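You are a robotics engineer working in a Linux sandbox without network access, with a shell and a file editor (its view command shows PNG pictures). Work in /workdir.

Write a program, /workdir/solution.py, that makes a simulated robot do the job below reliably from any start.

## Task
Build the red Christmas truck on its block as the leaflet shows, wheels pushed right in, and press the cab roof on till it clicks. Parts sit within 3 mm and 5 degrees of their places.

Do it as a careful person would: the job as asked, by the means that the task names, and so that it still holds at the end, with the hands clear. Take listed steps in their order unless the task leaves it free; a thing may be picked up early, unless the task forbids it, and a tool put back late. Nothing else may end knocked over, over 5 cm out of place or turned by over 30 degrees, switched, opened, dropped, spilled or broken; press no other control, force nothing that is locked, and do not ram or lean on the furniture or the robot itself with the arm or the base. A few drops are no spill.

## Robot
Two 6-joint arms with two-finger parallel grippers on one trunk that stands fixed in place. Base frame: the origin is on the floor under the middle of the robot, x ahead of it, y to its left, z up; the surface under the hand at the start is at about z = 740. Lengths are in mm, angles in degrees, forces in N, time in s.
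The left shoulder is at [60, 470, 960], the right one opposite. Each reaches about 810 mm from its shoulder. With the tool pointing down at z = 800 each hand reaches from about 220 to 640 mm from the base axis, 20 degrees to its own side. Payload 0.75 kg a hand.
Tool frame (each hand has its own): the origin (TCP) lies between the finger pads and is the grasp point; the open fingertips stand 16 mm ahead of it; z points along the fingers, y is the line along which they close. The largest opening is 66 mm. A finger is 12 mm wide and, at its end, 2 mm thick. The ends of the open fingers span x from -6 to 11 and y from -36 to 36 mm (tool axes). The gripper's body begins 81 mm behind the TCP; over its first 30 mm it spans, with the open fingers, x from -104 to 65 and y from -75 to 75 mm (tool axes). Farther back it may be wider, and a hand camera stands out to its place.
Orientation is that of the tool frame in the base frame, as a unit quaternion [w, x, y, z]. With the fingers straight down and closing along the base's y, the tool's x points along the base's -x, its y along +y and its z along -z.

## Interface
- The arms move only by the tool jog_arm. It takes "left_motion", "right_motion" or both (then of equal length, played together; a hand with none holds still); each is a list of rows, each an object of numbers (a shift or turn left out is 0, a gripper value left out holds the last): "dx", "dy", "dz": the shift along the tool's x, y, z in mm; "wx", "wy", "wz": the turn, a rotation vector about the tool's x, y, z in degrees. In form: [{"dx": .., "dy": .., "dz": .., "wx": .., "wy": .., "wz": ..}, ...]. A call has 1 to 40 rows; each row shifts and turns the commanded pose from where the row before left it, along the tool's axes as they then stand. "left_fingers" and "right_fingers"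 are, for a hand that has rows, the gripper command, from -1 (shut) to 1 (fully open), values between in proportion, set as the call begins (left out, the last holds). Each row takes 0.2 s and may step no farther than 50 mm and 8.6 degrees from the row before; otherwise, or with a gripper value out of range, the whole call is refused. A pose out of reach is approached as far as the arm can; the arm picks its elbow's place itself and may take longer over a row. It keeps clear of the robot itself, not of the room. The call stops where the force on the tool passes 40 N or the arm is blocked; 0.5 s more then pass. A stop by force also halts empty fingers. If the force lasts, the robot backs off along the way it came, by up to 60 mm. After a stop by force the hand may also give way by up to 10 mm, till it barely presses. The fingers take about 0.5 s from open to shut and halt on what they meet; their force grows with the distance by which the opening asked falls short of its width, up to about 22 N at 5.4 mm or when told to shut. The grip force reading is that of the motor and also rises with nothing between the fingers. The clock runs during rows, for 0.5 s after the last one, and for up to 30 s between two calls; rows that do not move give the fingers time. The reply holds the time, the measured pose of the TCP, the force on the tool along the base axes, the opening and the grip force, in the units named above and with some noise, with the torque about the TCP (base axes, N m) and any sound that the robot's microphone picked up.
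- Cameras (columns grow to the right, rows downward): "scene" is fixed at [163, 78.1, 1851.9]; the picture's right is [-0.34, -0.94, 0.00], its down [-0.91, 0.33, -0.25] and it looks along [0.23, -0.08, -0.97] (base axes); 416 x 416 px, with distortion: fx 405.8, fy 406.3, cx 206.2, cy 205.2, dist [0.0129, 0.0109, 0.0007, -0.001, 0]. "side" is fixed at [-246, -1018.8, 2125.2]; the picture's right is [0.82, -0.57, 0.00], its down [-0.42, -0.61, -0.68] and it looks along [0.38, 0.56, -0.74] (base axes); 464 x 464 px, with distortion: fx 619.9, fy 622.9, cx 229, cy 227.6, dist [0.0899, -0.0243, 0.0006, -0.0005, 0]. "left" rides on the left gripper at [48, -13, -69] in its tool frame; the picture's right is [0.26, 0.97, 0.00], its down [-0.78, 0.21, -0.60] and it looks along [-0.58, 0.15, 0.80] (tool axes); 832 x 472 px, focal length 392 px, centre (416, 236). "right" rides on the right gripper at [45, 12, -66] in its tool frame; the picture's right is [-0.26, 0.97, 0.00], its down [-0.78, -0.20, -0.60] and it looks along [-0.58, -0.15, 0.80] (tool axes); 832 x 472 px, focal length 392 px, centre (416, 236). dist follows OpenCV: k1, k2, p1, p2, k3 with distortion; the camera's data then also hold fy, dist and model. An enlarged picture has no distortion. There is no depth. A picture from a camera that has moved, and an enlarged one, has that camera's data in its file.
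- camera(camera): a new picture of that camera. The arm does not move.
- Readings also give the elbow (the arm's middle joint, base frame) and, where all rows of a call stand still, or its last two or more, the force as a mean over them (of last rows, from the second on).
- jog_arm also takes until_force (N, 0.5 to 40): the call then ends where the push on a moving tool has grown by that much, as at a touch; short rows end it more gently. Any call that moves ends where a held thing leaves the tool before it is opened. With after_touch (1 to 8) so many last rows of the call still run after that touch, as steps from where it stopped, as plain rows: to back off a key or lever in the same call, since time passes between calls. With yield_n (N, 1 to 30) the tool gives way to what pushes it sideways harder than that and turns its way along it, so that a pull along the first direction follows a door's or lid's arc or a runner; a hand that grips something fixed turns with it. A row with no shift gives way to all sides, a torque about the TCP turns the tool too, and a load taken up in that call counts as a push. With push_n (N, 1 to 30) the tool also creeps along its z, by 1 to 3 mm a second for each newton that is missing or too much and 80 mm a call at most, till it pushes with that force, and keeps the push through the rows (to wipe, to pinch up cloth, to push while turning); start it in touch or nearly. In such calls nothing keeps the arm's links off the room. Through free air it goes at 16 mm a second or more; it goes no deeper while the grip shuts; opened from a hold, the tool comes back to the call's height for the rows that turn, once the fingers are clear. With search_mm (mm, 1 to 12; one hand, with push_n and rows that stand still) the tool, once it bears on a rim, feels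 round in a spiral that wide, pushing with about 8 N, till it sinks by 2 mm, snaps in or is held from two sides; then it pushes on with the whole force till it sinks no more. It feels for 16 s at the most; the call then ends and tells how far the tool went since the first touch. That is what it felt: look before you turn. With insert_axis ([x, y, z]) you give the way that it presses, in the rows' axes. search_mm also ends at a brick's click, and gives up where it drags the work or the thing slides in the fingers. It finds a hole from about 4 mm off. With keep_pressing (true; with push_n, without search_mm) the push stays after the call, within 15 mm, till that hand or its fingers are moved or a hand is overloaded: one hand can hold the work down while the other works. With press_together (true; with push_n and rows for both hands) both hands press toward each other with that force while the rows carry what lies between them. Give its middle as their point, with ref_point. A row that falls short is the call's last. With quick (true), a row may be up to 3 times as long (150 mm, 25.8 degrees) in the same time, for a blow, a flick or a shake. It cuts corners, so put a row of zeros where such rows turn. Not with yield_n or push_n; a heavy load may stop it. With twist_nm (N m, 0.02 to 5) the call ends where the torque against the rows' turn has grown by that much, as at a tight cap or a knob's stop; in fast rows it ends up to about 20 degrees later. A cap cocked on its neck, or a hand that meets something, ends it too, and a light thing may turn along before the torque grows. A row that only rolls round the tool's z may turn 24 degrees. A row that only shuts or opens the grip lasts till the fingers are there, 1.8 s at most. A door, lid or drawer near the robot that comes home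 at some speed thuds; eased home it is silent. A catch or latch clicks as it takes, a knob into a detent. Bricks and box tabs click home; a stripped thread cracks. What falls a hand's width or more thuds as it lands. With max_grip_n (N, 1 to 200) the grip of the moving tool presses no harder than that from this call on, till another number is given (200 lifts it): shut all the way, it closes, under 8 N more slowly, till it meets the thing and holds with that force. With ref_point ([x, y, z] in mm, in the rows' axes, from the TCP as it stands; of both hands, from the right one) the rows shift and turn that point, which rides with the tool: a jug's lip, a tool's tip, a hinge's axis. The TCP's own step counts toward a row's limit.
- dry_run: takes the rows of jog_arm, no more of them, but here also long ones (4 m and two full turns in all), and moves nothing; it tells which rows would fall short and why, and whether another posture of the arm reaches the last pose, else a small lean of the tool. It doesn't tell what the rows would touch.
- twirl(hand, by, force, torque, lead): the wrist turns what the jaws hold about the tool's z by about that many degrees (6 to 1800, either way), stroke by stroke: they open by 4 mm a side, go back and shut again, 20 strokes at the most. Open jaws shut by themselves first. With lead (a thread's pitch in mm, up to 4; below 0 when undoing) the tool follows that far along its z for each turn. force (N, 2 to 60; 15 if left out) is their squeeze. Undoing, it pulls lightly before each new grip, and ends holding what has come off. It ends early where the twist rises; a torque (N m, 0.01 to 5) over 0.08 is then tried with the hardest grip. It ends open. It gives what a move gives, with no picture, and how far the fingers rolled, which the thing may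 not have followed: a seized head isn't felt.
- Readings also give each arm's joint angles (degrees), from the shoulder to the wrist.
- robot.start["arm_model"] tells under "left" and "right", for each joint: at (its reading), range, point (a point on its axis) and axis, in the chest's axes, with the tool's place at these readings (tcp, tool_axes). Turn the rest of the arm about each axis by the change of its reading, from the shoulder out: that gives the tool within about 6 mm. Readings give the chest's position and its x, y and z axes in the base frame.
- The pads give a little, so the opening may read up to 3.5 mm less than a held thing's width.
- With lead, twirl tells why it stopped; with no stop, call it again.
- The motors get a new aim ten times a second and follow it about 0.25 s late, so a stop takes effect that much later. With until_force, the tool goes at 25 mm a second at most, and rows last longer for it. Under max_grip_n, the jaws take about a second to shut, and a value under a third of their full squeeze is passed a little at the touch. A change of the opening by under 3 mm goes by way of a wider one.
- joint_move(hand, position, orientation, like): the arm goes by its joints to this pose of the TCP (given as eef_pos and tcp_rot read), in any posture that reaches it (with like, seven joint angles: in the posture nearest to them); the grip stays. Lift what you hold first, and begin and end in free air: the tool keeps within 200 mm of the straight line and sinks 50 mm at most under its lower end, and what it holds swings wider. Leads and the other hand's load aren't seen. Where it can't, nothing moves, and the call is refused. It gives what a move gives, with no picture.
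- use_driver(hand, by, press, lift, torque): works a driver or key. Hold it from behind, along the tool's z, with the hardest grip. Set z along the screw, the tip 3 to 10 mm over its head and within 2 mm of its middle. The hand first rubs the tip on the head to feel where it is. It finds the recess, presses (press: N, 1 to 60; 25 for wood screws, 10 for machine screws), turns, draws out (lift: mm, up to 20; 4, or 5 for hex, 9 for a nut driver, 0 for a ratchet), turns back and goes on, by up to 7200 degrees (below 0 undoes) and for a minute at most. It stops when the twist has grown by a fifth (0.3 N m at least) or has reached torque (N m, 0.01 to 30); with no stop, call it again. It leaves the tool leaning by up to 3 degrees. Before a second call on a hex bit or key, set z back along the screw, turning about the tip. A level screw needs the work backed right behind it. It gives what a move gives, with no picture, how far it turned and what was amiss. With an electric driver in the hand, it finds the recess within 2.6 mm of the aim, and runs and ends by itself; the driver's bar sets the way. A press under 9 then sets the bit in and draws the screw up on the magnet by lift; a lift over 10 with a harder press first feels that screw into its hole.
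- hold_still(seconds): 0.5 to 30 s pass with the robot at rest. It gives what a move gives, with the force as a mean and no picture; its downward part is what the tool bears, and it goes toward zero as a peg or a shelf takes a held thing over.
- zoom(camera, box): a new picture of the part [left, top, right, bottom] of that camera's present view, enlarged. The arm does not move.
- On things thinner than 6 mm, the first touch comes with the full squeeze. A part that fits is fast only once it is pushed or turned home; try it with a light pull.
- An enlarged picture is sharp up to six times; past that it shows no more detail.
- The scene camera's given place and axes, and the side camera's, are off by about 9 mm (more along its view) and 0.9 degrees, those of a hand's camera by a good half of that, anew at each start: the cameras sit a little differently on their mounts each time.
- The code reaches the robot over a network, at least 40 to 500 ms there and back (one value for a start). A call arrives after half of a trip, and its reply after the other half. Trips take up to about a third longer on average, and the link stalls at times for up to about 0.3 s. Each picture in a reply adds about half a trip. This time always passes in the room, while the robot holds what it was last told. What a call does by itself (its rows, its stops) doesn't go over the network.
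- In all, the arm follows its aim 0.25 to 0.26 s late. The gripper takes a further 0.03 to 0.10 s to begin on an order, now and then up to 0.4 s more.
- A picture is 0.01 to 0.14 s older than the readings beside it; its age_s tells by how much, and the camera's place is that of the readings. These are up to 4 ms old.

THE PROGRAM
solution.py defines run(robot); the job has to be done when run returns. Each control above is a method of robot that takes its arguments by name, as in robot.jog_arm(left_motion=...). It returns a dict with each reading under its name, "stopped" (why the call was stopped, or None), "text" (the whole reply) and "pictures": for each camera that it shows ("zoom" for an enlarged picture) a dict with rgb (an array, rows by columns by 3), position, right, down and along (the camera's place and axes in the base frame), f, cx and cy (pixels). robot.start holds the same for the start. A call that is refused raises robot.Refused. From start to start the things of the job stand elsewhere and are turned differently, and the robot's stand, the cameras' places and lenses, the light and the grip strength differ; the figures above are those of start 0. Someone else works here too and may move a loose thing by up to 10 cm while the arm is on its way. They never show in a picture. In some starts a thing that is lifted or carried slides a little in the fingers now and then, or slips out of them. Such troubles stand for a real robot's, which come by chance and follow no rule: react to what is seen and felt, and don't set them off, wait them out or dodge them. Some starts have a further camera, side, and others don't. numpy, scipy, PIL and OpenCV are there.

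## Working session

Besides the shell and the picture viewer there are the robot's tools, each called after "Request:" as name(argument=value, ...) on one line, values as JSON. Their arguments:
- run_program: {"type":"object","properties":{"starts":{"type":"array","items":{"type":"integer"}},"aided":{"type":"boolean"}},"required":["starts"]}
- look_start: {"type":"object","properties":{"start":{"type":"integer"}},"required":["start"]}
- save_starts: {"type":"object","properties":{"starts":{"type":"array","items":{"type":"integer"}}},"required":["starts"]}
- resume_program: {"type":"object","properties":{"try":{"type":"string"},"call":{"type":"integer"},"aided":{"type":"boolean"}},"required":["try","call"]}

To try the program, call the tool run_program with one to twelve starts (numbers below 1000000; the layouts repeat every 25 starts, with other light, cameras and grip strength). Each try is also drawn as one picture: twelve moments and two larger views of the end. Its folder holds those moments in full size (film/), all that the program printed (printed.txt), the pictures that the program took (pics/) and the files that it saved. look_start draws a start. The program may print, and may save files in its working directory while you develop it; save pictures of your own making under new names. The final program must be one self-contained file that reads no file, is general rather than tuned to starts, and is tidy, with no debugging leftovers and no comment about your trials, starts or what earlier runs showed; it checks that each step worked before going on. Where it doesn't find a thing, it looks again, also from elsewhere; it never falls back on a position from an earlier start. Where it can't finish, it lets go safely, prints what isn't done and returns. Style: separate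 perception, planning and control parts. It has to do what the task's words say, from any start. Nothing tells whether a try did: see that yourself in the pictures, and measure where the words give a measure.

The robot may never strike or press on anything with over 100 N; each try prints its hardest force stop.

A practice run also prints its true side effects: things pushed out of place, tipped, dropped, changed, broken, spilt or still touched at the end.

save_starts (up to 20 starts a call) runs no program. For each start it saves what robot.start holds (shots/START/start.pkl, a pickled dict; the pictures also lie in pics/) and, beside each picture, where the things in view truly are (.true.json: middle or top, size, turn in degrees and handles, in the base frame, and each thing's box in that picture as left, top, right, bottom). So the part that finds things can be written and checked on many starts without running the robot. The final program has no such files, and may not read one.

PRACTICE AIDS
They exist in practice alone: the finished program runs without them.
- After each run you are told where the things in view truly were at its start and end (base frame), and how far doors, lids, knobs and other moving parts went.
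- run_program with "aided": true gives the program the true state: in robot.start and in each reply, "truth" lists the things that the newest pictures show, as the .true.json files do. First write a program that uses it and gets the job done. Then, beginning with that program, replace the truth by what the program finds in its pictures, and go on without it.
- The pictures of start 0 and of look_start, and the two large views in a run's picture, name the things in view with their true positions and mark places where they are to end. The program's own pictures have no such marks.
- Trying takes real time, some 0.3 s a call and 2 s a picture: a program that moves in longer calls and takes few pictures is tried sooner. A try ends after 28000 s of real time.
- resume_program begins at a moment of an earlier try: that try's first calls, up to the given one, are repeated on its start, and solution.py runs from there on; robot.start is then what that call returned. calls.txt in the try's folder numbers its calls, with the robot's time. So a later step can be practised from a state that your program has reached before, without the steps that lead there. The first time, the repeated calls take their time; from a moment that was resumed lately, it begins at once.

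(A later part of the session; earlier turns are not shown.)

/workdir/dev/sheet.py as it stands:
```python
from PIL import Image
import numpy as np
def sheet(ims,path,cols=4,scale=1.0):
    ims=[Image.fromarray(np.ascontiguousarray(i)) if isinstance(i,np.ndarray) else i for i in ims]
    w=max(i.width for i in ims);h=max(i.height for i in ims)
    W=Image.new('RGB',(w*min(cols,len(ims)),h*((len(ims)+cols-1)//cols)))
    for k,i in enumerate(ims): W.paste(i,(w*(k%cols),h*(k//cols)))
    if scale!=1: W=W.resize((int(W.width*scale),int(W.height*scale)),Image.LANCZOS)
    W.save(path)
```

```bash
cd /workdir && cat src/30_vision.py src/35_world.py
```

```text
# ======================================================================================
# Perception: fitting the shapes to pictures
# ======================================================================================

OPPONENT = np.array([(0.25, 0.35, 0.15), (1.6, -1.6, 0), (0, 1.5, -1.5)], np.float32)


def tone(rgb):
    """Log brightness and two log colour ratios; their differences ignore exposure and cast."""
    return np.log(rgb + np.float32(12)) @ OPPONENT.T


def shaded(material, normal):
    return COLOURS[material] * np.interp(normal[:, 2], (-1, 0, 0.7, 1), (0.4, 0.62, 0.93, 1))[:, None]


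def sample(image, pixels, mode=cv2.INTER_LINEAR):
    """The image's values at a 2-d array of pixels."""
    return cv2.remap(image, np.asarray(pixels, np.float32), None, mode,
                     borderMode=cv2.BORDER_REPLICATE)


def camera_pose(picture):
    axes = np.stack([picture["right"], picture["down"], picture["along"]], 1)
    return pose(picture["position"], squared_up(axes))


class View:
    """A picture without distortion, and the frame of the camera that took it."""

    def __init__(self, picture, camera):
        self.camera = camera
        self.rgb = picture["rgb"]
        self.focal = np.array([picture["f"], picture.get("fy", picture["f"])])
        self.centre = np.array([picture["cx"], picture["cy"]]) - 0.5
        self.size = np.array(self.rgb.shape[1::-1])

    def project(self, points):
        seen = apply(inv(self.camera.pose), points)
        depth = np.maximum(seen[..., 2], 1e-3)
        return self.centre + self.focal * seen[..., :2] / depth[..., None], depth

    def rays(self, pixels):
        flat = (pixels - self.centre) / self.focal
        return unit(np.c_[flat, np.ones(len(flat))]) @ self.camera.pose[:3, :3].T

    def inside(self, pixels, margin=3):
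        return np.all((pixels > margin) & (pixels < self.size - 1 - margin), -1)

    def tones(self, blur, shrink=1):
        image = self.rgb
        if shrink > 1:
            image = cv2.resize(image, None, fx=1 / shrink, fy=1 / shrink,
                               interpolation=cv2.INTER_AREA)
        return tone(cv2.GaussianBlur(image.astype(np.float32), (0, 0), blur / shrink))


class Outline:
    """The edge points of one body that a view should show, and the contrast due at each."""

    def __init__(self, view, body, scenery, most, spacing=3.0):
        self.view, self.body = view, body
        where, eye = body.pose, view.camera.pose[:3, 3]
        rows = body.shape.edges
        sight = unit(apply(inv(where), eye) - rows[:, :3])
        f1, f2 = np.sum(sight * rows[:, 6:9], 1), np.sum(sight * rows[:, 9:12], 1)
        rows = rows[(f1 * f2 < 0) | ((rows[:, 12] > 0) & (np.minimum(f1, f2) > 0.08))]
        pixels, depth = view.project(apply(where, rows[:, :3]))
        rows = rows[view.inside(pixels) & (depth > 15)]
        self.points, self.tangents = rows[:, :3], rows[:, 3:6]
        self.update()
        run = np.cumsum(np.minimum(rows[:, 13] * self.stretch, 3 * spacing))
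        if len(run):
            self.keep(np.diff(run // max(spacing, run[-1] / most), prepend=0) > 0)
        count = len(self.points)
        side = 2.0 * self.normals
        depth, material, normal, owner = (
            value.reshape((3, count) + value.shape[1:]) for value in cast(scenery, eye, view.rays(
                np.vstack([self.pixels, self.pixels - side, self.pixels + side]))))
        distance = norm(apply(where, self.points) - eye, axis=1)
        self.sides = [tone(shaded(material[k], normal[k])) for k in (1, 2)]
        self.contrast = self.sides[1] - self.sides[0]
        self.materials = material[1:].T
        alike = ((material[1] == material[2]) & (np.sum(normal[1] * normal[2], 1) > 0.8)
                 & (np.abs(depth[1] - depth[2]) < 6))
        shown = (depth[0] > distance - 1.5) & ~alike
        if body.shape.solids[0].material != ROBOT:
            shown &= np.all(material != ROBOT, 0)
        self.contrast, self.materials = self.contrast[shown], self.materials[shown]
        self.sides = [side[shown] for side in self.sides]
        self.keep(shown)

    def __len__(self):
        return len(self.points)

    def keep(self, which):
        self.points, self.tangents = self.points[which], self.tangents[which]
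        self.update()

    def update(self):
        where = self.body.pose
        self.pixels, self.depth = self.view.project(apply(where, self.points))
        along = self.view.project(apply(where, self.points + 0.1 * self.tangents))[0] - self.pixels
        self.stretch = 10 * norm(along, axis=1)
        self.normals = unit(along[:, ::-1] * (1, -1))

    def jacobian(self, frames):
        """How each pixel moves with a twist of each frame: points x 2 x 6 frames."""
        camera = self.view.camera.pose
        points = apply(self.body.pose, self.points)
        flat = (self.pixels - self.view.centre) / self.view.focal
        by_world = (camera[:3, :2].T - flat[:, :, None] * camera[:3, 2]) * (
            self.view.focal / self.depth[:, None])[:, :, None]
        out = np.zeros((len(points), 2, 6 * len(frames)))
        for k, frame in enumerate(frames):
            sign = int(self.body.rides_on(frame)) - int(self.view.camera.rides_on(frame))
            if sign:
                where = frame.pose
                by_shift = sign * by_world @ where[:3, :3]
                out[:, :, 6 * k:6 * k + 3] = by_shift
                out[:, :, 6 * k + 3:6 * k + 6] = RAD * np.cross(
                    apply(inv(where), points)[:, None], by_shift)
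        return out

    def find_edges(self, reach):
        """Looks across the outline for the likeliest few edges at each point."""
        steps = np.arange(-reach - 3, reach + 4)
        along = self.normals[:, ::-1] * (1, -1)
        line = self.pixels[:, None] + steps[:, None] * self.normals[:, None]
        rgb = np.mean([sample(self.view.rgb, line + k * along[:, None]) for k in (-1.5, -0.5, 0.5, 1.5)],
                      0, dtype=np.float32)
        tones = tone(rgb)
        slope = norm(rgb[:, 2:] - rgb[:, :-2], axis=-1)
        before, here, after = slope[:, 1:-3], slope[:, 2:-2], slope[:, 3:-1]
        step = tones[:, 5:-1] - tones[:, 1:-5]
        sharp = norm(tones[:, 4:-2] - tones[:, 2:-4], axis=-1)
        wide = norm(tones[:, 6:] - tones[:, :-6], axis=-1)
        size, due = norm(step, axis=-1), norm(self.contrast, axis=1)[:, None]
        agreement = np.sum(step * self.contrast[:, None], -1) / (size * due + 1e-6)
        trust = np.minimum(6 * due ** 2, 3) * np.all(self.materials != UNKNOWN, 1)[:, None]
        merit = (sharp ** 2 / (sharp ** 2 + (0.05 + 0.22 * due) ** 2) * np.exp(trust * (agreement - 1))
                 * np.clip(3.5 * sharp / (wide + 0.01) - 1, 0.1, 1)
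                 * ((here >= before) & (here > after) & (here > 5)))
        offset = steps[3:-3] + 0.5 * (after - before) / np.maximum(2 * here - before - after, 1e-3)
        best = np.argsort(-merit, 1)[:, :3]
        self.merit = np.take_along_axis(merit, best, 1)
        offset = np.clip(np.take_along_axis(offset, best, 1), -99, 99)
        self.found = self.pixels[:, None] + offset[:, :, None] * self.normals[:, None]

    def residuals(self, width):
        """Distance to the edge found at each point, and how much it is to be believed."""
        offset = np.sum((self.found - self.pixels[:, None]) * self.normals[:, None], -1)
        weight = self.merit * np.exp(-0.5 * (offset / width) ** 2)
        total = weight.sum(1)
        return (weight * offset).sum(1) / (total + 1e-9), total / (total + 0.15)


class Fit:
    """Moves some frames until the outlines of the bodies lie on the edges in the views.

    `free` maps each frame to its uncertainty: six deviations along its own axes, or a covariance.
    """

    def __init__(self, views, bodies, scenery, free):
        self.views, self.bodies, self.scenery = views, bodies, scenery
        self.frames = list(free)
        self.origins = [frame.local.copy() for frame in self.frames]
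        self.prior = np.zeros((6 * len(free),) * 2)
        for k, spread in enumerate(free.values()):
            spread = np.asarray(spread, float)
            self.prior[6 * k:6 * k + 6, 6 * k:6 * k + 6] = (
                np.diag(spread ** 2) if spread.ndim == 1 else spread)
        self.covariance = self.prior
        self.outlines = []

    def trace(self, most):
        outlines = [Outline(view, body, self.scenery, most)
                    for view in self.views for body in self.bodies]
        self.outlines = [outline for outline in outlines if len(outline)]
        return bool(self.outlines)

    def move(self, step):
        for frame, twist in zip(self.frames, step.reshape(-1, 6)):
            frame.local = twisted(frame.local, twist)
        for outline in self.outlines:
            outline.update()

    def moved(self):
        return np.concatenate([twist_between(origin, frame.local)
                               for origin, frame in zip(self.origins, self.frames)])

    def undo(self):
        for origin, frame in zip(self.origins, self.frames):
            frame.local = origin.copy()

    def search(self, tries=1200):
        """Coarse stage: draws poses from the uncertainty and closes in on the best."""
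        if not self.trace(300):
            return self
        random = np.random.default_rng(0)
        root = np.linalg.cholesky(self.prior)
        moves = [(outline.jacobian(self.frames) @ root).astype(np.float32) for outline in self.outlines]
        spread = np.sqrt(np.median(np.concatenate([np.sum(m ** 2, (1, 2)) for m in moves])) / 2)
        width = np.clip(spread / 2.5, 2, 10)
        guesses = random.normal(size=(tries, len(root)))
        guesses[0] = 0
        metric = sum(np.einsum("nik,nil->kl", m, m) for m in moves) / sum(len(m) for m in moves)
        while True:
            shrink = 2 if width > 2.5 else 1
            tones = {view: view.tones(0.6 * width, shrink) for view in {o.view for o in self.outlines}}
            jitter = np.linalg.cholesky(np.linalg.inv(metric / (0.6 * width) ** 2 + 6 * np.eye(len(root))))
            for _ in range(3):
                score = -0.6 * np.sum(guesses ** 2, 1)
                for outline, move in zip(self.outlines, moves):
                    pixels = outline.pixels.astype(np.float32) + (
                        guesses.astype(np.float32) @ move.reshape(-1, len(root)).T).reshape(len(guesses), -1, 2)
                    pixels = (pixels + 0.5) / shrink - 0.5
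                    side = (outline.normals * width * 0.8 / shrink).astype(np.float32)
                    step = sample(tones[outline.view], pixels + side) - sample(tones[outline.view], pixels - side)
                    due = (0.7 * outline.contrast).astype(np.float32)
                    score += np.sum(2 * np.einsum("gnc,nc->gn", step, due) / (
                        np.einsum("gnc,gnc->gn", step, step) + np.sum(due ** 2, 1) + 0.03), 1)
                best = guesses[np.argsort(-score)[:12]]
                guesses = np.vstack([best, best[:4].mean(0), np.repeat(best, np.arange(26, 2, -2), 0)
                                     + random.normal(size=(180, len(root))) @ jitter.T])
            if width <= 2:
                break
            width = max(2, width / 1.8)
        self.move(root @ best[0])
        return self

    def refine(self, reaches=(6, 3), most=700):
        """Fine stage: weighted least squares on the distances to the edges nearby."""
        stiffness = np.linalg.inv(self.prior)
        for reach in reaches:
            if not self.trace(most):
                break
            rows = []
            for outline in self.outlines:
                outline.find_edges(reach)
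                rows.append(np.einsum("ni,nik->nk", outline.normals, outline.jacobian(self.frames)))
            rows = np.vstack(rows)
            for width in np.geomspace(0.6 * reach, 0.9, 6):
                error, weight = np.hstack([o.residuals(width) for o in self.outlines])
                weight = weight / (2.0 + width ** 2)
                self.covariance = np.linalg.inv(stiffness + (rows.T * weight) @ rows)
                self.move(self.covariance @ (rows.T @ (weight * error) - stiffness @ self.moved()))
        return self

    def support(self, *bodies):
        """The share of these bodies' outline that lies on edges, and the number of its points."""
        weights = [o.residuals(1.0)[1] for o in self.outlines if o.body in (bodies or self.bodies)]
        if not weights:
            return 0.0, 0
        weights = np.concatenate(weights)
        return float(weights.mean()), len(weights)


# ======================================================================================
# Perception: what is known of the arms and the bench
# ======================================================================================

class ArmModel:
    """Where the tool truly is, in the board's frame, for the joint angles that the motors read.

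    The errors are a twist of the base, a twist of the tool and the offsets of the four middle
    joints. They are learnt from every picture in which the hand's camera finds the board.
    """

    SPREAD = np.array([14, 14, 16, 0.7, 0.7, 1.3, 2, 2, 2, 0.7, 0.7, 2.5, 0.8, 0.8, 3, 1.8])
    SCATTER = np.diag([0.35, 0.35, 0.35, 0.12, 0.12, 0.12]) ** 2

    def __init__(self, chain, base):
        self.chain, self.base = chain, base
        self.errors = np.zeros(len(self.SPREAD))
        self.covariance = np.diag(self.SPREAD ** 2)
        self.sightings = []
        self.trim = np.eye(4)

    def terms(self, errors):
        return (twisted(np.eye(4), errors[:6]) @ self.base, twisted(np.eye(4), errors[6:12]),
                np.r_[0, errors[12:], 0])

    def _forward(self, joints, errors):
        base, tool, offsets = self.terms(errors)
        return base @ self.chain.forward(joints + offsets) @ tool

    def forward(self, joints):
        return self._forward(joints, self.errors) @ self.trim

    def inverse(self, where):
        base, tool, offsets = self.terms(self.errors)
        joints, spare = self.chain.inverse(inv(base) @ where @ inv(tool @ self.trim))
        joints = joints - offsets
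        return joints, np.minimum(spare, self.chain.spare(joints))

    def elbow_and_wrist(self, joints):
        base, _, offsets = self.terms(self.errors)
        return [apply(base, point) for point in self.chain.elbow_and_wrist(joints + offsets)]

    @property
    def shoulder(self):
        return apply(self.terms(self.errors)[0], self.chain.shoulder)

    def _slopes(self, joints):
        here = self._forward(joints, self.errors)
        return np.stack([twist_between(here, self._forward(joints, self.errors + 0.01 * step)) / 0.01
                         for step in np.eye(len(self.errors))], -1)

    def uncertainty(self, joints):
        slopes = self._slopes(joints)
        return slopes @ self.covariance @ slopes.T + self.SCATTER

    def learn(self, joints, seen, information):
        weight = information @ np.linalg.inv(np.eye(6) + self.SCATTER @ information)
        self.sightings.append((joints, seen, weight))
        all_joints, all_seen, weights = (np.array(column) for column in zip(*self.sightings))
        for _ in range(3):
            slopes = self._slopes(all_joints)
            miss = twist_between(self._forward(all_joints, self.errors), all_seen)
            surprise = np.einsum("ni,nij,nj->n", miss, weights, miss)
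            pull = np.einsum("nik,nij,n->nkj", slopes, weights, 1 / (1 + surprise / (20 + 3 * np.median(surprise))))
            self.covariance = np.linalg.inv(np.diag(self.SPREAD ** -2) + np.einsum("nkj,njl->kl", pull, slopes))
            self.errors = self.errors + self.covariance @ (
                np.einsum("nkj,nj->k", pull, miss) - self.errors / self.SPREAD ** 2)
        self.trim = inv(self._forward(joints, self.errors)) @ seen


def tool_reading(reply, side):
    turning = Rotation.from_quat(np.roll(reply[f"{side}_tcp_rot"], -1))
    return pose(reply[f"{side}_eef_pos"], turning.as_matrix())


class Hand:
    """The state of one arm, with the bodies by which it hides things from the cameras."""

    def __init__(self, side, start):
        self.side = side
        self.sign = 1 if side == "left" else -1
        chest = pose(start["chest position"], squared_up(np.array(start["chest axes"]).T))
        self.chain = Chain(start["arm_model"][side], chest)
        self.model = ArmModel(self.chain, np.eye(4))
        self.given_mount = inv(tool_reading(start, side)) @ camera_pose(start["pictures"][side])
        self.tool = Frame()
        self.camera = Frame(self.given_mount, self.tool)
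        self.gripper = Body("gripper", gripper_shape(-13 * self.sign), parent=self.tool)
        self.fingers = [Body("finger", finger_shape(s, 0.6), parent=self.tool) for s in (1, -1)]
        self.links = [Body("link", link_shape(length, 50)) for length in (self.chain.upper, self.chain.fore)]
        self.bodies = [*self.fingers, self.gripper, *self.links]
        self.joints = self.opening = self.held = None
        self.take(start)

    def take(self, reply):
        self.opening = reply[f"{self.side}_grip_width"]
        for finger, sign in zip(self.fingers, (1, -1)):
            finger.local = pose(sign * self.opening / 2 * Y)
        self.place(tool_reading(reply, self.side))

    def place(self, reading):
        self.joints = self.chain.inverse(reading)[0]
        self.tool.pose = self.model.forward(self.joints)
        points = [self.model.shoulder, *self.model.elbow_and_wrist(self.joints)]
        for link, a, b in zip(self.links, points, points[1:]):
            link.pose = pose(a, swing(Z, unit(b - a)))


class Part(Body):
    def __init__(self, kind, where):
        super().__init__(kind.name, kind.shape, where)
        self.kind = kind
        self.seat = None


def level_spread(body, across, up, tip, swivel):
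    """Covariance of a body's twist, given along and about the level and upright axes."""
    back = body.pose[:3, :3].T
    lever = np.cross(body.shape.middle, back.T).T * RAD
    spread = np.block([[back, lever], [0 * back, back]]) * (across, across, up, tip, tip, swivel)
    return spread @ spread.T


class World:
    """Everything on the bench, in the frame of the board."""

    def __init__(self, start):
        self.table = Body("table", table_shape())
        self.board = Body("board", board_shape())
        self.chassis = Body("chassis", chassis_shape(), pose(36 * Z))
        self.divider = Body("divider", divider_shape(), pose((-15, -348, -9)))
        self.leaflet = Body("leaflet", leaflet_shape(), pose((340, 0, -9)))
        self.seats = truck_seats(self.chassis)
        self.hands = [Hand(side, start) for side in ("left", "right")]
        self.parts = []

    @property
    def things(self):
        return [self.table, self.board, self.divider, self.leaflet, self.chassis, *self.parts]

    @property
    def scenery(self):
        return self.things + [body for hand in self.hands for body in hand.bodies]
```

```bash
cd /workdir && cat src/50_planning.py; cat dev/lib.py dev/plan.py dev/cal.py
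```

```text
# ======================================================================================
# Planning
# ======================================================================================

NEVER = 1e3
PICK_PLAY, RELEASE_PLAY = 11.0, 6.0
TALLEST_LOOSE = 112


def apply_all(poses, points):
    return points @ np.swapaxes(poses[..., :3, :3], -1, -2) + poses[..., None, :3, 3]


def cloud(shape, step):
    return np.vstack([shape.skin(step)[0], shape.edges[::max(1, round(step / EDGE_STEP)), :3],
                      shape.corners])


class Relief:
    """The height of what stands on the bench, in cells of 1 mm, grown by several margins."""

    CORNER, CELLS = np.array([-330, -620]), (900, 1300)
    MARGINS = np.array([0, 1, 2, 3, 5, 8, 12, 18])
    FINE = 8

    def __init__(self, bodies):
        self.height = np.full(self.CELLS, -9, np.float32)
        for body in bodies:
            for solid in body.shape.bulk:
                if solid.material != TABLE:
                    self._paint(solid, body.pose)
        grown, self.layers = np.round(self.height * self.FINE).astype(np.int16), []
        for margin in range(self.MARGINS[-1] + 1):
            if margin in self.MARGINS:
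                self.layers.append(grown.ravel())
            kernel = cv2.getStructuringElement((cv2.MORPH_CROSS, cv2.MORPH_RECT)[margin % 2], (3, 3))
            grown = np.maximum(grown + self.FINE, cv2.dilate(grown, kernel) + self.FINE * (margin % 2))

    def _paint(self, solid, where):
        corners = apply(where, solid.corners)
        flat = corners[:, :2] - self.CORNER
        low = np.clip(np.floor(flat.min(0)).astype(int), 0, self.CELLS)
        high = np.clip(np.ceil(flat.max(0)).astype(int) + 1, 0, self.CELLS)
        x, y = np.ogrid[low[0]:high[0], low[1]:high[1]]
        x, y = x + self.CORNER[0], y + self.CORNER[1]
        top = np.full(high - low, corners[:, 2].max())
        for a, b, c, d in solid.planes @ inv(where):
            if c > 0.05:
                top = np.minimum(top, -(a * x + b * y + d) / c)
        for a, b, d in ConvexHull(corners[:, :2]).equations:
            top[a * x + b * y + d > 0] = -99
        window = self.height[low[0]:high[0], low[1]:high[1]]
        np.maximum(window, top, out=window)

    def _cells(self, points):
        cell = np.clip(np.rint(points[..., :2] - self.CORNER), 0, np.subtract(self.CELLS, 1)).astype(int)
        return cell[..., 0] * self.CELLS[1] + cell[..., 1]

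    def under(self, points):
        return self.height.ravel()[self._cells(points)]

    def clearance(self, clouds):
        """For each cloud of points the widest margin that it keeps, or -1."""
        cells, z = self._cells(clouds), clouds[..., 2] * self.FINE
        near = np.nonzero(z < self.layers[-1][cells])
        rows, cells, z = near[0], cells[near], z[near]
        out = np.full(len(clouds), self.MARGINS[-1])
        for layer, less in zip(self.layers[::-1], [*self.MARGINS[-2::-1], -1]):
            near = z < layer[cells]
            rows, cells, z = rows[near], cells[near], z[near]
            out[rows] = less
        return out


class Planner:
    """Chooses grips and ways for one hand."""

    def __init__(self, hand):
        self.hand = hand
        self.finger = finger_shape(1)
        fine, coarse = cloud(self.finger, 3), cloud(self.finger, 7)
        self.tip_cloud = fine[fine[:, 2] > 0]
        self.finger_cloud = np.vstack([self.tip_cloud, coarse[coarse[:, 2] <= 0]])
        self.body_cloud = cloud(hand.gripper.shape, 12)
        self._holds = {}

    def fingers(self, points, openings):
        one = points + np.multiply.outer(openings, Y / 2)[..., None, :]
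        return np.concatenate([one, one * (1, -1, 1)], -2)

    def room(self, relief, tools, opening, load=None):
        """Clearance of the whole gripper, and of what it carries, at these tool poses."""
        points = [self.fingers(self.finger_cloud, opening), self.body_cloud]
        if load is not None:
            points.append(apply(load.local, cloud(load.shape, 6)))
        return relief.clearance(apply_all(np.asarray(tools), np.vstack(points)))

    def holds(self, kind, row):
        """Whether only the pads touch the part in this grip."""
        if (kind, row) not in self._holds:
            points = apply(inv(kind.grips[row, 0]), kind.shape.edges[:, :3])
            beside = np.c_[points[:, 0], np.abs(points[:, 1]) - kind.widths[row] / 2 - 1.5, points[:, 2]]
            self._holds[kind, row] = (self.finger.distance(beside).min() > 0
                                      and self.hand.gripper.shape.distance(points).min() > 3)
        return self._holds[kind, row]

    def posture_cost(self, tools):
        """How awkward these tool poses are for the arm and for its camera."""
        cost = np.full(tools.shape[:-2], NEVER)
        chosen = tools[..., 2, 2] < -0.25
        tools = tools[chosen]
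        joints, spare = self.hand.model.inverse(tools)
        gaze = angle(tools[:, :3, :3] @ self.hand.camera.local[:3, 2], -Z)
        cost[chosen] = (np.interp(spare, (0.5, 3, 8, 20), (20, 8, 3, 0), left=NEVER)
                        + (angle(tools[:, :3, 2], -Z) / 40) ** 2 + (np.maximum(gaze - 40, 0) / 25) ** 2
                        + 6 * np.abs(tools[:, 2, 1]) + np.maximum(np.abs(joints[:, 3]) - 100, 0) / 10)
        return cost

    def room_cost(self, relief, tools, widths, play):
        """How tight it is for the gripper at these tool poses, and just above them."""
        fingers = np.concatenate([self.fingers(self.tip_cloud, widths), self.fingers(
            self.finger_cloud, np.minimum(widths + play, WIDEST))], -2)
        body = apply_all(tools, self.body_cloud)
        elbow, wrist = self.hand.model.elbow_and_wrist(self.hand.model.inverse(tools)[0])
        forearm = wrist[:, None] + np.linspace(0, 0.6, 12)[:, None] * (elbow - wrist)[:, None] - 55 * Z
        off_board = (np.abs(body[..., 1]) > 345) & (body[..., 2] < 40)
        above = self.hand.model.inverse(pose(50 * Z) @ tools)[1]
        return (np.interp(relief.clearance(apply_all(tools, fingers)), (0, 1, 2, 3, 5), (25, 8, 3, 1, 0), left=NEVER)
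                + np.interp(relief.clearance(np.concatenate([body, forearm], 1)), (1, 2, 3, 5, 8, 12),
                            (25, 14, 9, 4, 1.5, 0), left=NEVER)
                + 10 * off_board.any(1) + NEVER * (above < 0))

    def way_out(self, relief, tool, opening, distance):
        """The direction in which the open hand best backs off from this pose."""
        best, best_score = Z, -np.inf
        for rise in (0, 0.3, 0.6, 1):
            way = unit(rise * Z - (1 - rise) * tool[:3, 2])
            tools = np.array([pose(way * d) @ tool for d in np.linspace(5, distance, 6)])
            score = (np.min(self.room(relief, tools, opening) - np.linspace(0, 4, 6), initial=3) - rise
                     - NEVER * (self.hand.model.inverse(tools)[1].min() < 0))
            if score > best_score:
                best, best_score = way, score
        return best

    def _ladder(self, joints):
        """Postures each a rung higher: straight up, or from the shoulder where that is out of reach."""
        model, rungs = self.hand.model, [joints]
        while model.forward(rungs[-1])[2, 3] < 420 and len(rungs) < 30:
            higher, spare = model.inverse(pose(20 * Z) @ model.forward(rungs[-1]))
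            rungs.append(higher if spare > 2 else rungs[-1] - (0, 2, 0, 0, 0, 0))
        return np.array(rungs), model.forward(np.array(rungs))[:, 2, 3]

    def route(self, relief, goal, opening):
        """Postures that lead up, across and down to the goal, clear of everything."""
        hand = self.hand
        (up, up_heights), (down, down_heights) = self._ladder(hand.joints), self._ladder(goal)
        ends = hand.model.forward(np.array([hand.joints, goal]))
        distance, turning = gap(*ends)
        far = distance > 70 or turning > 30
        enough = 18 if far else min(8, self.room(relief, ends, opening, hand.held).min())
        lowest = np.vstack([self.body_cloud, [16 * Z]] + (
            [apply(hand.held.local, hand.held.shape.corners)] if hand.held else []))
        for height in range(0, 420, 20):
            a, b = up[:np.searchsorted(up_heights, height) + 1], down[:np.searchsorted(down_heights, height) + 1]
            count = int(np.abs((b[-1] - a[-1]) * (1, 1, 1, 0.4, 0.4, 0.25)).max() / 1.5) + 2
            tools = hand.model.forward(np.linspace(a[-1], b[-1], count))
            if far and apply_all(tools, lowest)[..., 2].min() < TALLEST_LOOSE:
                continue
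            if self.room(relief, tools, opening, hand.held).min() >= max(enough, 1):
                break
        return np.vstack([a, b[::-1]])


class Stance:
    """What each grip costs one hand while a part is at one pose. Tightness is worked out on demand."""

    def __init__(self, planner, relief, kind, where, play, cost=0.0):
        self.planner, self.relief, self.kind, self.where, self.play = planner, relief, kind, where, play
        self.by_twin = planner.posture_cost(where @ kind.grips).astype(np.float32) + np.float32(cost)
        self.costs = self.by_twin.min(1)
        self.checked = self.costs >= NEVER

    def check(self, rows):
        rows = rows[~self.checked[rows]]
        row, twin = np.nonzero(self.by_twin[rows] < NEVER)
        row = rows[row]
        for k in range(0, len(row), 100):
            r, t = row[k:k + 100], twin[k:k + 100]
            self.by_twin[r, t] += self.planner.room_cost(
                self.relief, self.where @ self.kind.grips[r, t], self.kind.widths[r], self.play)
        self.costs[rows] = self.by_twin[rows].min(1) + [
            0 if self.planner.holds(self.kind, r) else NEVER for r in rows]
        self.checked[rows] = True

    def grip(self, row):
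        return self.kind.grips[row, self.by_twin[row].argmin()]


class Carry:
    """One pick and place: which hand, the grip on the part as it lies, and as it is put down."""

    def __init__(self, pick, place, row, cost):
        self.planner, self.hand = pick.planner, pick.planner.hand
        self.pick_grip, self.place_grip = pick.grip(row), place.grip(row)
        self.width, self.goal, self.cost = pick.kind.widths[row], place.where, cost


def cheapest_carries(picks, rests, places, legs):
    """The cheapest chain of so many carries. Each argument has a row of stances per pose, one per hand."""
    layers = [picks] + [rests] * (legs - 1) + [places]
    grip_costs = picks[0][0].kind.costs
    for _ in range(400):
        tables = [np.array([[stance.costs for stance in row] for row in layer]) for layer in layers]
        arriving = [tables[-1]]
        for table in tables[-2:0:-1]:
            onward = (table + arriving[0].min(0) + grip_costs).min((1, 2))
            arriving.insert(0, table + onward[:, None, None])
        carries, here, settled = [], 0, True
        for leg in range(legs):
            total = tables[leg][here] + arriving[leg].min(0) + grip_costs
            if total.min() >= NEVER:
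                return None
            side, row = np.unravel_index(total.argmin(), total.shape)
            there = arriving[leg][:, side, row].argmin()
            pair = layers[leg][here][side], layers[leg + 1][there][side]
            carries.append(Carry(*pair, row, total.min()))
            if not (pair[0].checked[row] and pair[1].checked[row]):
                settled = False
                both = pair[0].costs + pair[1].costs + grip_costs + NEVER * (pair[0].checked & pair[1].checked)
                rows = np.argsort(both)[:60 // len(pair[0].kind.twins) + 1]
                for stance in pair:
                    stance.check(rows[both[rows] < NEVER])
            here = there
        if settled:
            return carries
    return None


def rest_poses(kind, relief):
    """Poses in which the part may be put down on free spots of the board, with their costs."""
    free = cv2.distanceTransform((np.abs(relief.height) < 0.5).astype(np.uint8), cv2.DIST_L2, 5)
    spots = []
    for _ in range(10):
        cell = np.unravel_index(free.argmax(), free.shape)
        spots.append(np.r_[cell + relief.CORNER, 0])
        cv2.circle(free, (int(cell[1]), int(cell[0])), 55, 0, -1)
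    points, out = cloud(kind.shape, 5), []
    for up, cost in kind.rests:
        sweep = 360 // len(kind.twins) if abs(up @ kind.axis) > 0.9 else 360
        for spot, yaw in itertools.product(spots, range(0, sweep, 30)):
            where = pose(spot, rot(yaw * Z) @ swing(up, Z)) @ pose(-kind.shape.middle)
            where[2, 3] -= apply(where, points)[:, 2].min()
            footprint = apply(where, points) * (1, 1, 0) + 5.5 * Z
            if relief.under(footprint).min() > -1 and relief.clearance(footprint[None])[0] >= 5:
                out.append((where, cost))
    return out


def plan_carries(planners, relief, part, seat):
    """The carries that bring a part to its seat, by way of the board if one grip won't do.

    Where the fingers have no room at the seat, the part is let go before it is quite home.
    """
    def stances(poses, play):
        return [[Stance(planner, relief, part.kind, where, play, cost) for planner in planners]
                for where, cost in poses]

    picks = stances([(part.pose, 0)], PICK_PLAY)
    places = stances([(pose(-seat.way * short) @ seat.pose, 0.8 * short)
                      for short in np.linspace(0, seat.depth - 3, 4)], RELEASE_PLAY)
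    plans, rests = [], None
    for legs in (1, 2, 3):
        if any(cost < 14 * legs for cost, _ in plans):
            break
        if legs == 2:
            rests = stances(rest_poses(part.kind, relief), PICK_PLAY)
        carries = cheapest_carries(picks, rests, places, legs) if legs == 1 or rests else None
        if carries:
            plans.append((carries[0].cost + 8 * (legs - 1), carries))
    return min(plans, key=lambda plan: plan[0]) if plans else (NEVER, None)
import sys,glob,pickle,time,json
sys.path.insert(0,'/workdir/dev')
for _f in sorted(glob.glob('/workdir/src/*.py')): exec(compile(open(_f).read(),_f,'exec'))
from sheet import sheet
np.set_printoptions(precision=2,suppress=True,linewidth=170)
def overlay(view,outlines,k=2,crop=None,size=None):
    im=cv2.resize((255*(view.rgb/255)**.8).astype('uint8'),None,fx=k,fy=k,interpolation=cv2.INTER_CUBIC); P=[]
    for o in outlines:
        if o.view is not view: continue
        w=o.residuals(1.0)[1] if hasattr(o,'found') else np.ones(len(o))
        for p,a in zip(o.pixels,w):
            c=((p+.5)*k-.5)
            cv2.circle(im,tuple(int(round(v*16)) for v in c),int(16*(1 if size is None else 1.2)),(0,255,0) if a>.4 else (0,120,255),-1,cv2.LINE_AA,4)
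        if crop is o.body: P.append(o.pixels*k)
    if crop is not None:
        P=np.vstack(P) if P else view.project(apply(crop.pose,crop.shape.corners))[0]*k
        c=(P.min(0)+P.max(0))/2; w=(P.max(0)-P.min(0)).max()/2+12*k; s=size/2/w
        im=cv2.warpAffine(im,np.array([[s,0,size/2-c[0]*s],[0,s,size/2-c[1]*s]]),(size,size),flags=cv2.INTER_LINEAR)
    return im
def plot(series,w=400,h=280,line=False):
    im=np.full((h,w,3),255,'uint8'); A=np.vstack([np.c_[x,y] for x,y in series]); lo,hi=A.min(0),A.max(0)+1e-9
    f=lambda P:np.c_[40+(P[:,0]-lo[0])/(hi[0]-lo[0])*(w-50),h-20-(P[:,1]-lo[1])/(hi[1]-lo[1])*(h-30)].astype(int)
    for k in (0,1):
        st=10**np.floor(np.log10((hi[k]-lo[k])/2)); st*=[1,2,5][int(np.searchsorted([8,14],(hi[k]-lo[k])/st))]
        for v in np.arange(np.ceil(lo[k]/st)*st,hi[k],st):
            p=f(np.array([[v,v]]))[0]; cv2.line(im,*(((p[0],0),(p[0],h-18)) if k==0 else ((38,p[1]),(w,p[1]))),(220,220,220))
            cv2.putText(im,'%g'%round(v,4),(p[0]-8,h-5) if k==0 else (0,p[1]+4),0,.38,(0,0,0))
    for (x,y),c in zip(series,[(255,0,0),(0,150,0),(0,0,255),(200,0,200),(0,170,170),(0,0,0)]*9):
        P=f(np.c_[x,y])
        for p in P: cv2.circle(im,tuple(p),2,c,-1)
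        if line: cv2.polylines(im,[P],False,c)
    return im
exec(open('/workdir/dev/lib.py').read())
NAMES={'truck wheel':WHEEL,'bed side':BED_SIDE,'stake rail':RAIL,'little fir tree':TREE,'truck hood':HOOD,'truck cab':CAB,'radiator grille':GRILLE,'tailgate':TAILGATE,'cab roof':ROOF}
def truth_of(s):
    T={}
    for f in glob.glob(f'/workdir/shots/{s%25}/pics/*.true.json'):
        for t in json.load(open(f))['things']: T[t['name'],tuple(t['centre'])]=t
    return list(T.values())
def fill(W,truth):
    c=[t for t in truth if t['name']=='radiator grille'][0]['centre']; K=np.array([c[0]+25,c[1]-245,749])
    for h in W.hands: h.model.base=pose(-K); h.place(h.chain.forward(h.joints))
    for t in truth:
        if t['name'] in NAMES and t['tilt']==0:
            k=NAMES[t['name']]; T=pose(np.array(t['centre'])-K,rot((0,0,t['yaw'])))@pose(-k.shape.middle)
            T[2,3]+=t['foot_top_z'][0]-749-apply(T,k.shape.corners)[:,2].min(); W.parts.append(Part(k,T))
    return K
def describe(c,seat=None):
    T=c.goal@c.place_grip; q,sp=c.hand.model.inverse(T)
    return f"{c.hand.side[0]} w{c.width:.0f} tilt{angle(T[:3,2],-Z):.0f} gaze{angle(T[:3,:3]@c.hand.camera.local[:3,2],-Z):.0f} skew{min(angle(np.abs(c.place_grip[:3,1]),a) for a in (X,Y)):.0f} spare{sp:.0f} at{apply(c.place_grip,PAD).round()}"+(f" short{gap(c.goal,seat.pose)[0]:.0f}" if seat else '')
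if __name__=='__main__':
  for s in map(int,sys.argv[1:]):
    S=pickle.load(open(f'/workdir/shots/{s}/start.pkl','rb')); W=World(S); K=fill(W,truth_of(s)); PL=[Planner(h) for h in W.hands]; print('==',s,K)
    for seat in W.seats:
        t0=time.time(); c=[p for p in W.parts if p.kind is seat.kind and p.seat is None]
        if not c: p=Part(seat.kind,seat.pose); p.seat=seat; W.parts.append(p); continue
        p=min(c,key=lambda p:norm(p.middle-seat.pose[:3,3]*(1,4,1)))
        cost,cs=plan_carries(PL,Relief([b for b in W.things if b is not p]),p,seat)
        print(f'{seat.name:18} {cost:5.1f} {time.time()-t0:.1f}s',' | '.join(describe(c,seat if c is cs[-1] else None) for c in cs or []))
        p.pose=seat.pose; p.seat=seat
exec(open('/workdir/dev/dims.py').read().replace("if __name__","if 0 and __name__"))
import x0
FS={(sg,m):finger_shape(sg,m) for sg in (1,-1) for m in (0,.6)}
for sg in (1,-1): FS[sg,0]._edges=FS[sg,0].edges[FS[sg,0].edges[:,2]>-35]
def fing(w,tool,m): return [Body('finger',FS[sg,m],pose((0,sg*w/2,0)),tool) for sg in (1,-1)]
OUT={}; ims=[]; ALL=[]
for s in (3,10):
  D=pickle.load(open(f'runs/006_start{s}/d.pkl','rb')); S=D['start']; K,board,ch,parts=mkworld(S['truth'])
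  for h in ('left','right'):
    tool=Frame(); p=S['pictures'][h]; cam=Frame(inv(x0.read(S,h))@camera_pose(p),tool); b=fing(S[h+'_grip_width'],None,0)
    f=Fit([View(p,cam)],b,b,{tool:[4,3,5,.3,.3,.3]}).search().refine((10,6,3,3)); M=cam.pose; print(f.moved(),f.support())
    R=[]
    for hh,Tc,r,p in D['views']:
        if hh!=h: continue
        T=x0.read(r,h); tool=Frame(inv(pose(K))@T); v=View(p,Frame(M,tool)); sc=[table,board,ch]+parts+fing(r[h+'_grip_width'],tool,.6)
        Fit([v],[board,ch]+parts,sc,{tool:[6,6,6,2.5,2.5,2.5]}).search(3000)
        Fit([v],[board,ch]+parts,sc,{tool:[3,3,3,1,1,1]}).search().refine()
        f=Fit([v],[board,ch],sc,{tool:[3,3,3,1,1,1]}).refine((4,3))
        Tt=pose(K)@tool.pose; R.append((Tc,T,Tt,r,f.support(),f.covariance)); ALL.append(f)
        if s==3 and h=='left': print(np.array(r[h+'_joint angles'])[[0,1,3,4,5,6]].round(),Tt[:3,3]-T[:3,3],rotvec(Tt@inv(T)),np.round(f.support(),2))
        if len(R) in (3,14): ims.append(overlay(v,f.outlines,1))
    OUT[s,h]=(S,R)
pickle.dump(OUT,open('/tmp/cal.pkl','wb')); sheet(ims[:4],'/tmp/a.png',2)
dimfit(ALL[::2],[4,4,3,3])
```

```bash
cd /workdir && cat dev/x0.py dev/sheet.py; cat solution.py | tail -60; ls runs | tr '\n' ' '; ls runs/005_start0 runs/005_start0/pics | head -40; python -c "
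import json;d=json.load(open('shots/1/pics/000_scene.true.json'));print(d.keys());[print({k:v for k,v in t.items() if k!='box'}) for t in d['things']]"
```

```text
"""first experiments: simple mover"""
import numpy as np, pickle, time
from scipy.spatial.transform import Rotation as Rot
def pose(R=None,p=(0,0,0)):
    T=np.eye(4); T[:3,3]=p
    if R is not None: T[:3,:3]=R
    return T
def rv(v): return Rot.from_rotvec(np.radians(v)).as_matrix()
def logr(R): return np.degrees(Rot.from_matrix(R[:3,:3]).as_rotvec())
inv=np.linalg.inv
def read(r,h): return pose(Rot.from_quat(r[h+'_tcp_rot'],scalar_first=True).as_matrix(),r[h+'_eef_pos'])
def campose(p):
    R=np.stack([p['right'],p['down'],p['along']],1); u,s,vt=np.linalg.svd(R)
    return pose(u@vt,p['position'])
def row(A,B):
    D=inv(A)@B
    return dict(zip(['dx','dy','dz','wx','wy','wz'],map(float,np.r_[D[:3,3],logr(D)])))
def interp(A,B,n):
    w=logr(inv(A)@B)
    return [pose(A[:3,:3]@rv(w*k/n),A[:3,3]+(B[:3,3]-A[:3,3])*k/n) for k in range(1,n+1)]
DOWN=np.diag([-1.,1,-1])
class Arm:
    def __init__(s,robot,h):
        s.r=robot;s.h=h;s.last=robot.start;s.cmd=read(robot.start,h)
        s.sg=1 if h=='left' else -1
        if h in robot.start['pictures']: s.cam=inv(s.cmd)@campose(robot.start['pictures'][h])
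    def jm(s,T,**k):
        s.last=s.r.joint_move(hand=s.h,position=T[:3,3].tolist(),orientation=Rot.from_matrix(T[:3,:3]).as_quat(scalar_first=True).tolist(),**k); s.cmd=T; return s.last
    def path(s,Ts,fingers=None,**k):
        while Ts:
            rows=[]
            for T in Ts[:40]: rows.append(row(s.cmd,T)); s.cmd=T
            Ts=Ts[40:]
            if fingers is not None: k[s.h+'_fingers']=fingers
            s.last=s.r.jog_arm(**{s.h+'_motion':rows},**k)
            if s.last['stopped']: print('STOP',s.last['stopped'])
        return s.last
    def go(s,T,step=45,**k):
        n=int(max(np.linalg.norm(T[:3,3]-s.cmd[:3,3])/step,np.linalg.norm(logr(inv(s.cmd)@T))/8))+1
        return s.path(interp(s.cmd,T,n),**k)
    def T(s): return read(s.last,s.h)
    def radial(s,p,tilt=0,roll=0):
        az=np.degrees(np.arctan2(p[1]-470*s.sg,p[0]-60))
        return pose(rv([0,0,az])@rv([0,-tilt,0])@DOWN@rv([0,0,roll]),p)
    def park(s): return s.jm(s.radial([330,620*s.sg,1000]))
def proj(p,X):
    d=np.asarray(X,float)-p['position']; z=d@p['along']; x=d@p['right']/z; y=d@p['down']/z
    k=p.get('dist',[0]*5); r2=x*x+y*y; g=1+k[0]*r2+k[1]*r2*r2
    return np.stack([p['cx']+p['f']*(x*g+2*k[2]*x*y+k[3]*(r2+2*x*x)),p['cy']+p.get('fy',p['f'])*(y*g+k[2]*(r2+2*y*y)+2*k[3]*x*y)],-1)
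def zoom_at(robot,base,cam,X,z=6):
    u=proj(base,X); H,W=base['rgb'].shape[:2]; w=W/z/2; h=H/z/2
    u=np.clip(u,[w,h],[W-w,H-h])
    return robot.zoom(camera=cam,box=[float(u[0]-w),float(u[1]-h),float(u[0]+w),float(u[1]+h)])['pictures']['zoom']
from PIL import Image
import numpy as np
def sheet(ims,path,cols=4,scale=1.0):
    ims=[Image.fromarray(np.ascontiguousarray(i)) if isinstance(i,np.ndarray) else i for i in ims]
    w=max(i.width for i in ims);h=max(i.height for i in ims)
    W=Image.new('RGB',(w*min(cols,len(ims)),h*((len(ims)+cols-1)//cols)))
    for k,i in enumerate(ims): W.paste(i,(w*(k%cols),h*(k//cols)))
    if scale!=1: W=W.resize((int(W.width*scale),int(W.height*scale)),Image.LANCZOS)
    W.save(path)
import sys; sys.path.insert(0,'/workdir/dev')
import x0,pickle
exec(open('/workdir/src/10_geometry.py').read())
def run(robot):
    S=robot.start; L=[]
    arms=[x0.Arm(robot,h) for h in ('left','right')]
    for a,p,t in zip(arms,([400,190,900],[580,-130,900]),(0,35)):
        a.T0=a.radial(p,t,0); a.jm(a.T0); a.ch=Chain(S['arm_model'][a.h],pose([0,0,960])); a.q0=a.ch.inverse(a.T0)[0]
        a.dq=a.ch.inverse(pose((0,0,-1))@a.T0)[0]-a.q0; a.s=np.sign(a.dq+1e-6); print(a.dq)
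    def go(tag,f,**k):
        for a in arms:
            rows=[]
            for T in f(a):
                w=twist_between(a.cmd,T); w=np.r_[w[:3].round(1),w[3:].round(2)]; a.cmd=twisted(a.cmd,w)
                rows.append(dict(zip(['dx','dy','dz','wx','wy','wz'],map(float,w))))
            k[a.h+'_motion']=rows
        r=robot.jog_arm(**k); L.append((tag,[a.cmd for a in arms],r))
        if r['stopped']: print(tag,r['stopped'])
    F=np.array([.12,.85,.45,.12,.12,.12])
    def cyc(a): return [a.ch.forward(a.q0-a.s*v) for v in (2*F+.5,2*F+.5,.5,.25,0)]
    def flat(a,Ts): return [pose(T[:3,3],a.T0[:3,:3]) for T in Ts]
    def at(a,pts): R=rot((0,0,a.q0[0])); return [pose(R@p)@a.T0 for p in pts]
    try:
        for k in range(10): go('v1',cyc); go('d',lambda a:at(a,[(0,0,-2),(0,0,-4)]))
        for k in range(10): go('v2',lambda a:flat(a,cyc(a))); go('d',lambda a:at(a,[(0,0,-2),(0,0,-4)]))
        P=np.array([(0,-4,26),(0,4,26),(0,-3,10),(0,3,8),(0,-2,6),(0,2,4),(0,-1,2),(0,0,0)])
        for k in range(10): go('v3',lambda a:at(a,P)); go('d',lambda a:at(a,[(0,0,-2),(0,0,-4)]))
        for k in range(14): o=np.array([.25,.25,0])*k; go('v4',lambda a:at(a,P+o)); go('d',lambda a:at(a,o+[(0,0,-2),(0,0,-4)]))
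        go('v5',lambda a:at(a,P+(0,0,15)))
        for k in range(25): go('v5',lambda a:at(a,[(0,0,14.5-.5*k)]))
    finally:
        pickle.dump((S,L,[a.q0 for a in arms]),open('d.pkl','wb'))
003_start0 004_start0 005_start0 005_start11 005_start2 005_start3 006_start10 006_start3 007_start10 007_start5 008_start10 008_start5 009_start10 010_start10 011_start10 012_start10 runs/005_start0:
calls.txt
d.pkl
film
film.png
pics
printed.txt
solution.py

runs/005_start0/pics:
000_left.json
000_left.png
000_right.json
000_right.png
000_scene.json
000_scene.png
000_side.json
000_side.png
003_scene.json
003_scene.png
004_zoom.json
004_zoom.png
005_zoom.json
005_zoom.png
006_zoom.json
006_zoom.png
007_zoom.json
007_zoom.png
008_zoom.json
008_zoom.png
009_zoom.json
009_zoom.png
010_zoom.json
010_zoom.png
011_zoom.json
011_zoom.png
012_zoom.json
012_zoom.png
013_zoom.json
013_zoom.png
dict_keys(['time_s', 'things'])
{'name': 'truck wheel', 'centre': [312.0, 100.0, 771.0], 'size': [46.0, 36.0, 45.0], 'yaw': 89.0, 'tilt': 0, 'foot_top_z': [749.0, 794.0]}
{'name': 'truck wheel', 'centre': [427.0, 83.0, 771.0], 'size': [46.0, 36.0, 45.0], 'yaw': 114.0, 'tilt': 0, 'foot_top_z': [749.0, 794.0]}
{'name': 'bed side', 'centre': [546.0, 68.0, 766.0], 'size': [116.0, 30.0, 34.0], 'yaw': -58.0, 'tilt': 0, 'foot_top_z': [749.0, 783.0]}
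{'name': 'stake rail', 'centre': [525.0, 145.0, 775.0], 'size': [112.0, 12.0, 44.0], 'yaw': 0.0, 'tilt': 0, 'foot_top_z': [753.0, 797.0]}
{'name': 'little fir tree', 'centre': [642.0, 243.0, 790.0], 'size': [38.0, 38.0, 100.0], 'yaw': 95.0, 'tilt': 0, 'foot_top_z': [740.0, 840.0]}
{'name': 'truck wheel', 'centre': [290.0, -174.0, 771.0], 'size': [46.0, 36.0, 45.0], 'yaw': 0.0, 'tilt': 0, 'foot_top_z': [749.0, 794.0]}
{'name': 'truck wheel', 'centre': [397.0, -195.0, 771.0], 'size': [46.0, 36.0, 45.0], 'yaw': 116.0, 'tilt': 0, 'foot_top_z': [749.0, 794.0]}
{'name': 'bed side', 'centre': [500.0, -180.0, 766.0], 'size': [116.0, 30.0, 34.0], 'yaw': 0.0, 'tilt': 0, 'foot_top_z': [749.0, 783.0]}
{'name': 'stake rail', 'centre': [597.0, -372.0, 762.0], 'size': [112.0, 12.0, 44.0], 'yaw': 167.0, 'tilt': 0, 'foot_top_z': [740.0, 784.0]}
{'name': 'little fir tree', 'centre': [469.0, -296.0, 799.0], 'size': [38.0, 38.0, 100.0], 'yaw': -169.0, 'tilt': 0, 'foot_top_z': [749.0, 849.0]}
{'name': 'truck hood', 'centre': [294.0, 203.0, 768.0], 'size': [70.0, 116.0, 38.0], 'yaw': -164.0, 'tilt': 0, 'foot_top_z': [749.0, 786.0]}
{'name': 'truck cab', 'centre': [380.0, -290.0, 789.0], 'size': [56.0, 84.0, 80.0], 'yaw': 0.0, 'tilt': 0, 'foot_top_z': [749.0, 829.0]}
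{'name': 'radiator grille', 'centre': [400.0, 195.0, 773.0], 'size': [6.0, 46.0, 44.0], 'yaw': 0.0, 'tilt': 0, 'foot_top_z': [751.0, 795.0]}
{'name': 'tailgate', 'centre': [470.0, 210.0, 773.0], 'size': [6.0, 54.0, 44.0], 'yaw': 0.0, 'tilt': 0, 'foot_top_z': [751.0, 795.0]}
{'name': 'cab roof', 'centre': [290.0, -335.0, 756.0], 'size': [58.0, 88.0, 14.0], 'yaw': -91.0, 'tilt': 0, 'foot_top_z': [749.0, 763.0]}
{'name': 'truck chassis', 'centre': [422.0, -50.0, 781.0], 'size': [270.0, 84.0, 32.0], 'yaw': 0.0, 'tilt': 0, 'foot_top_z': [765.0, 797.0]}
```

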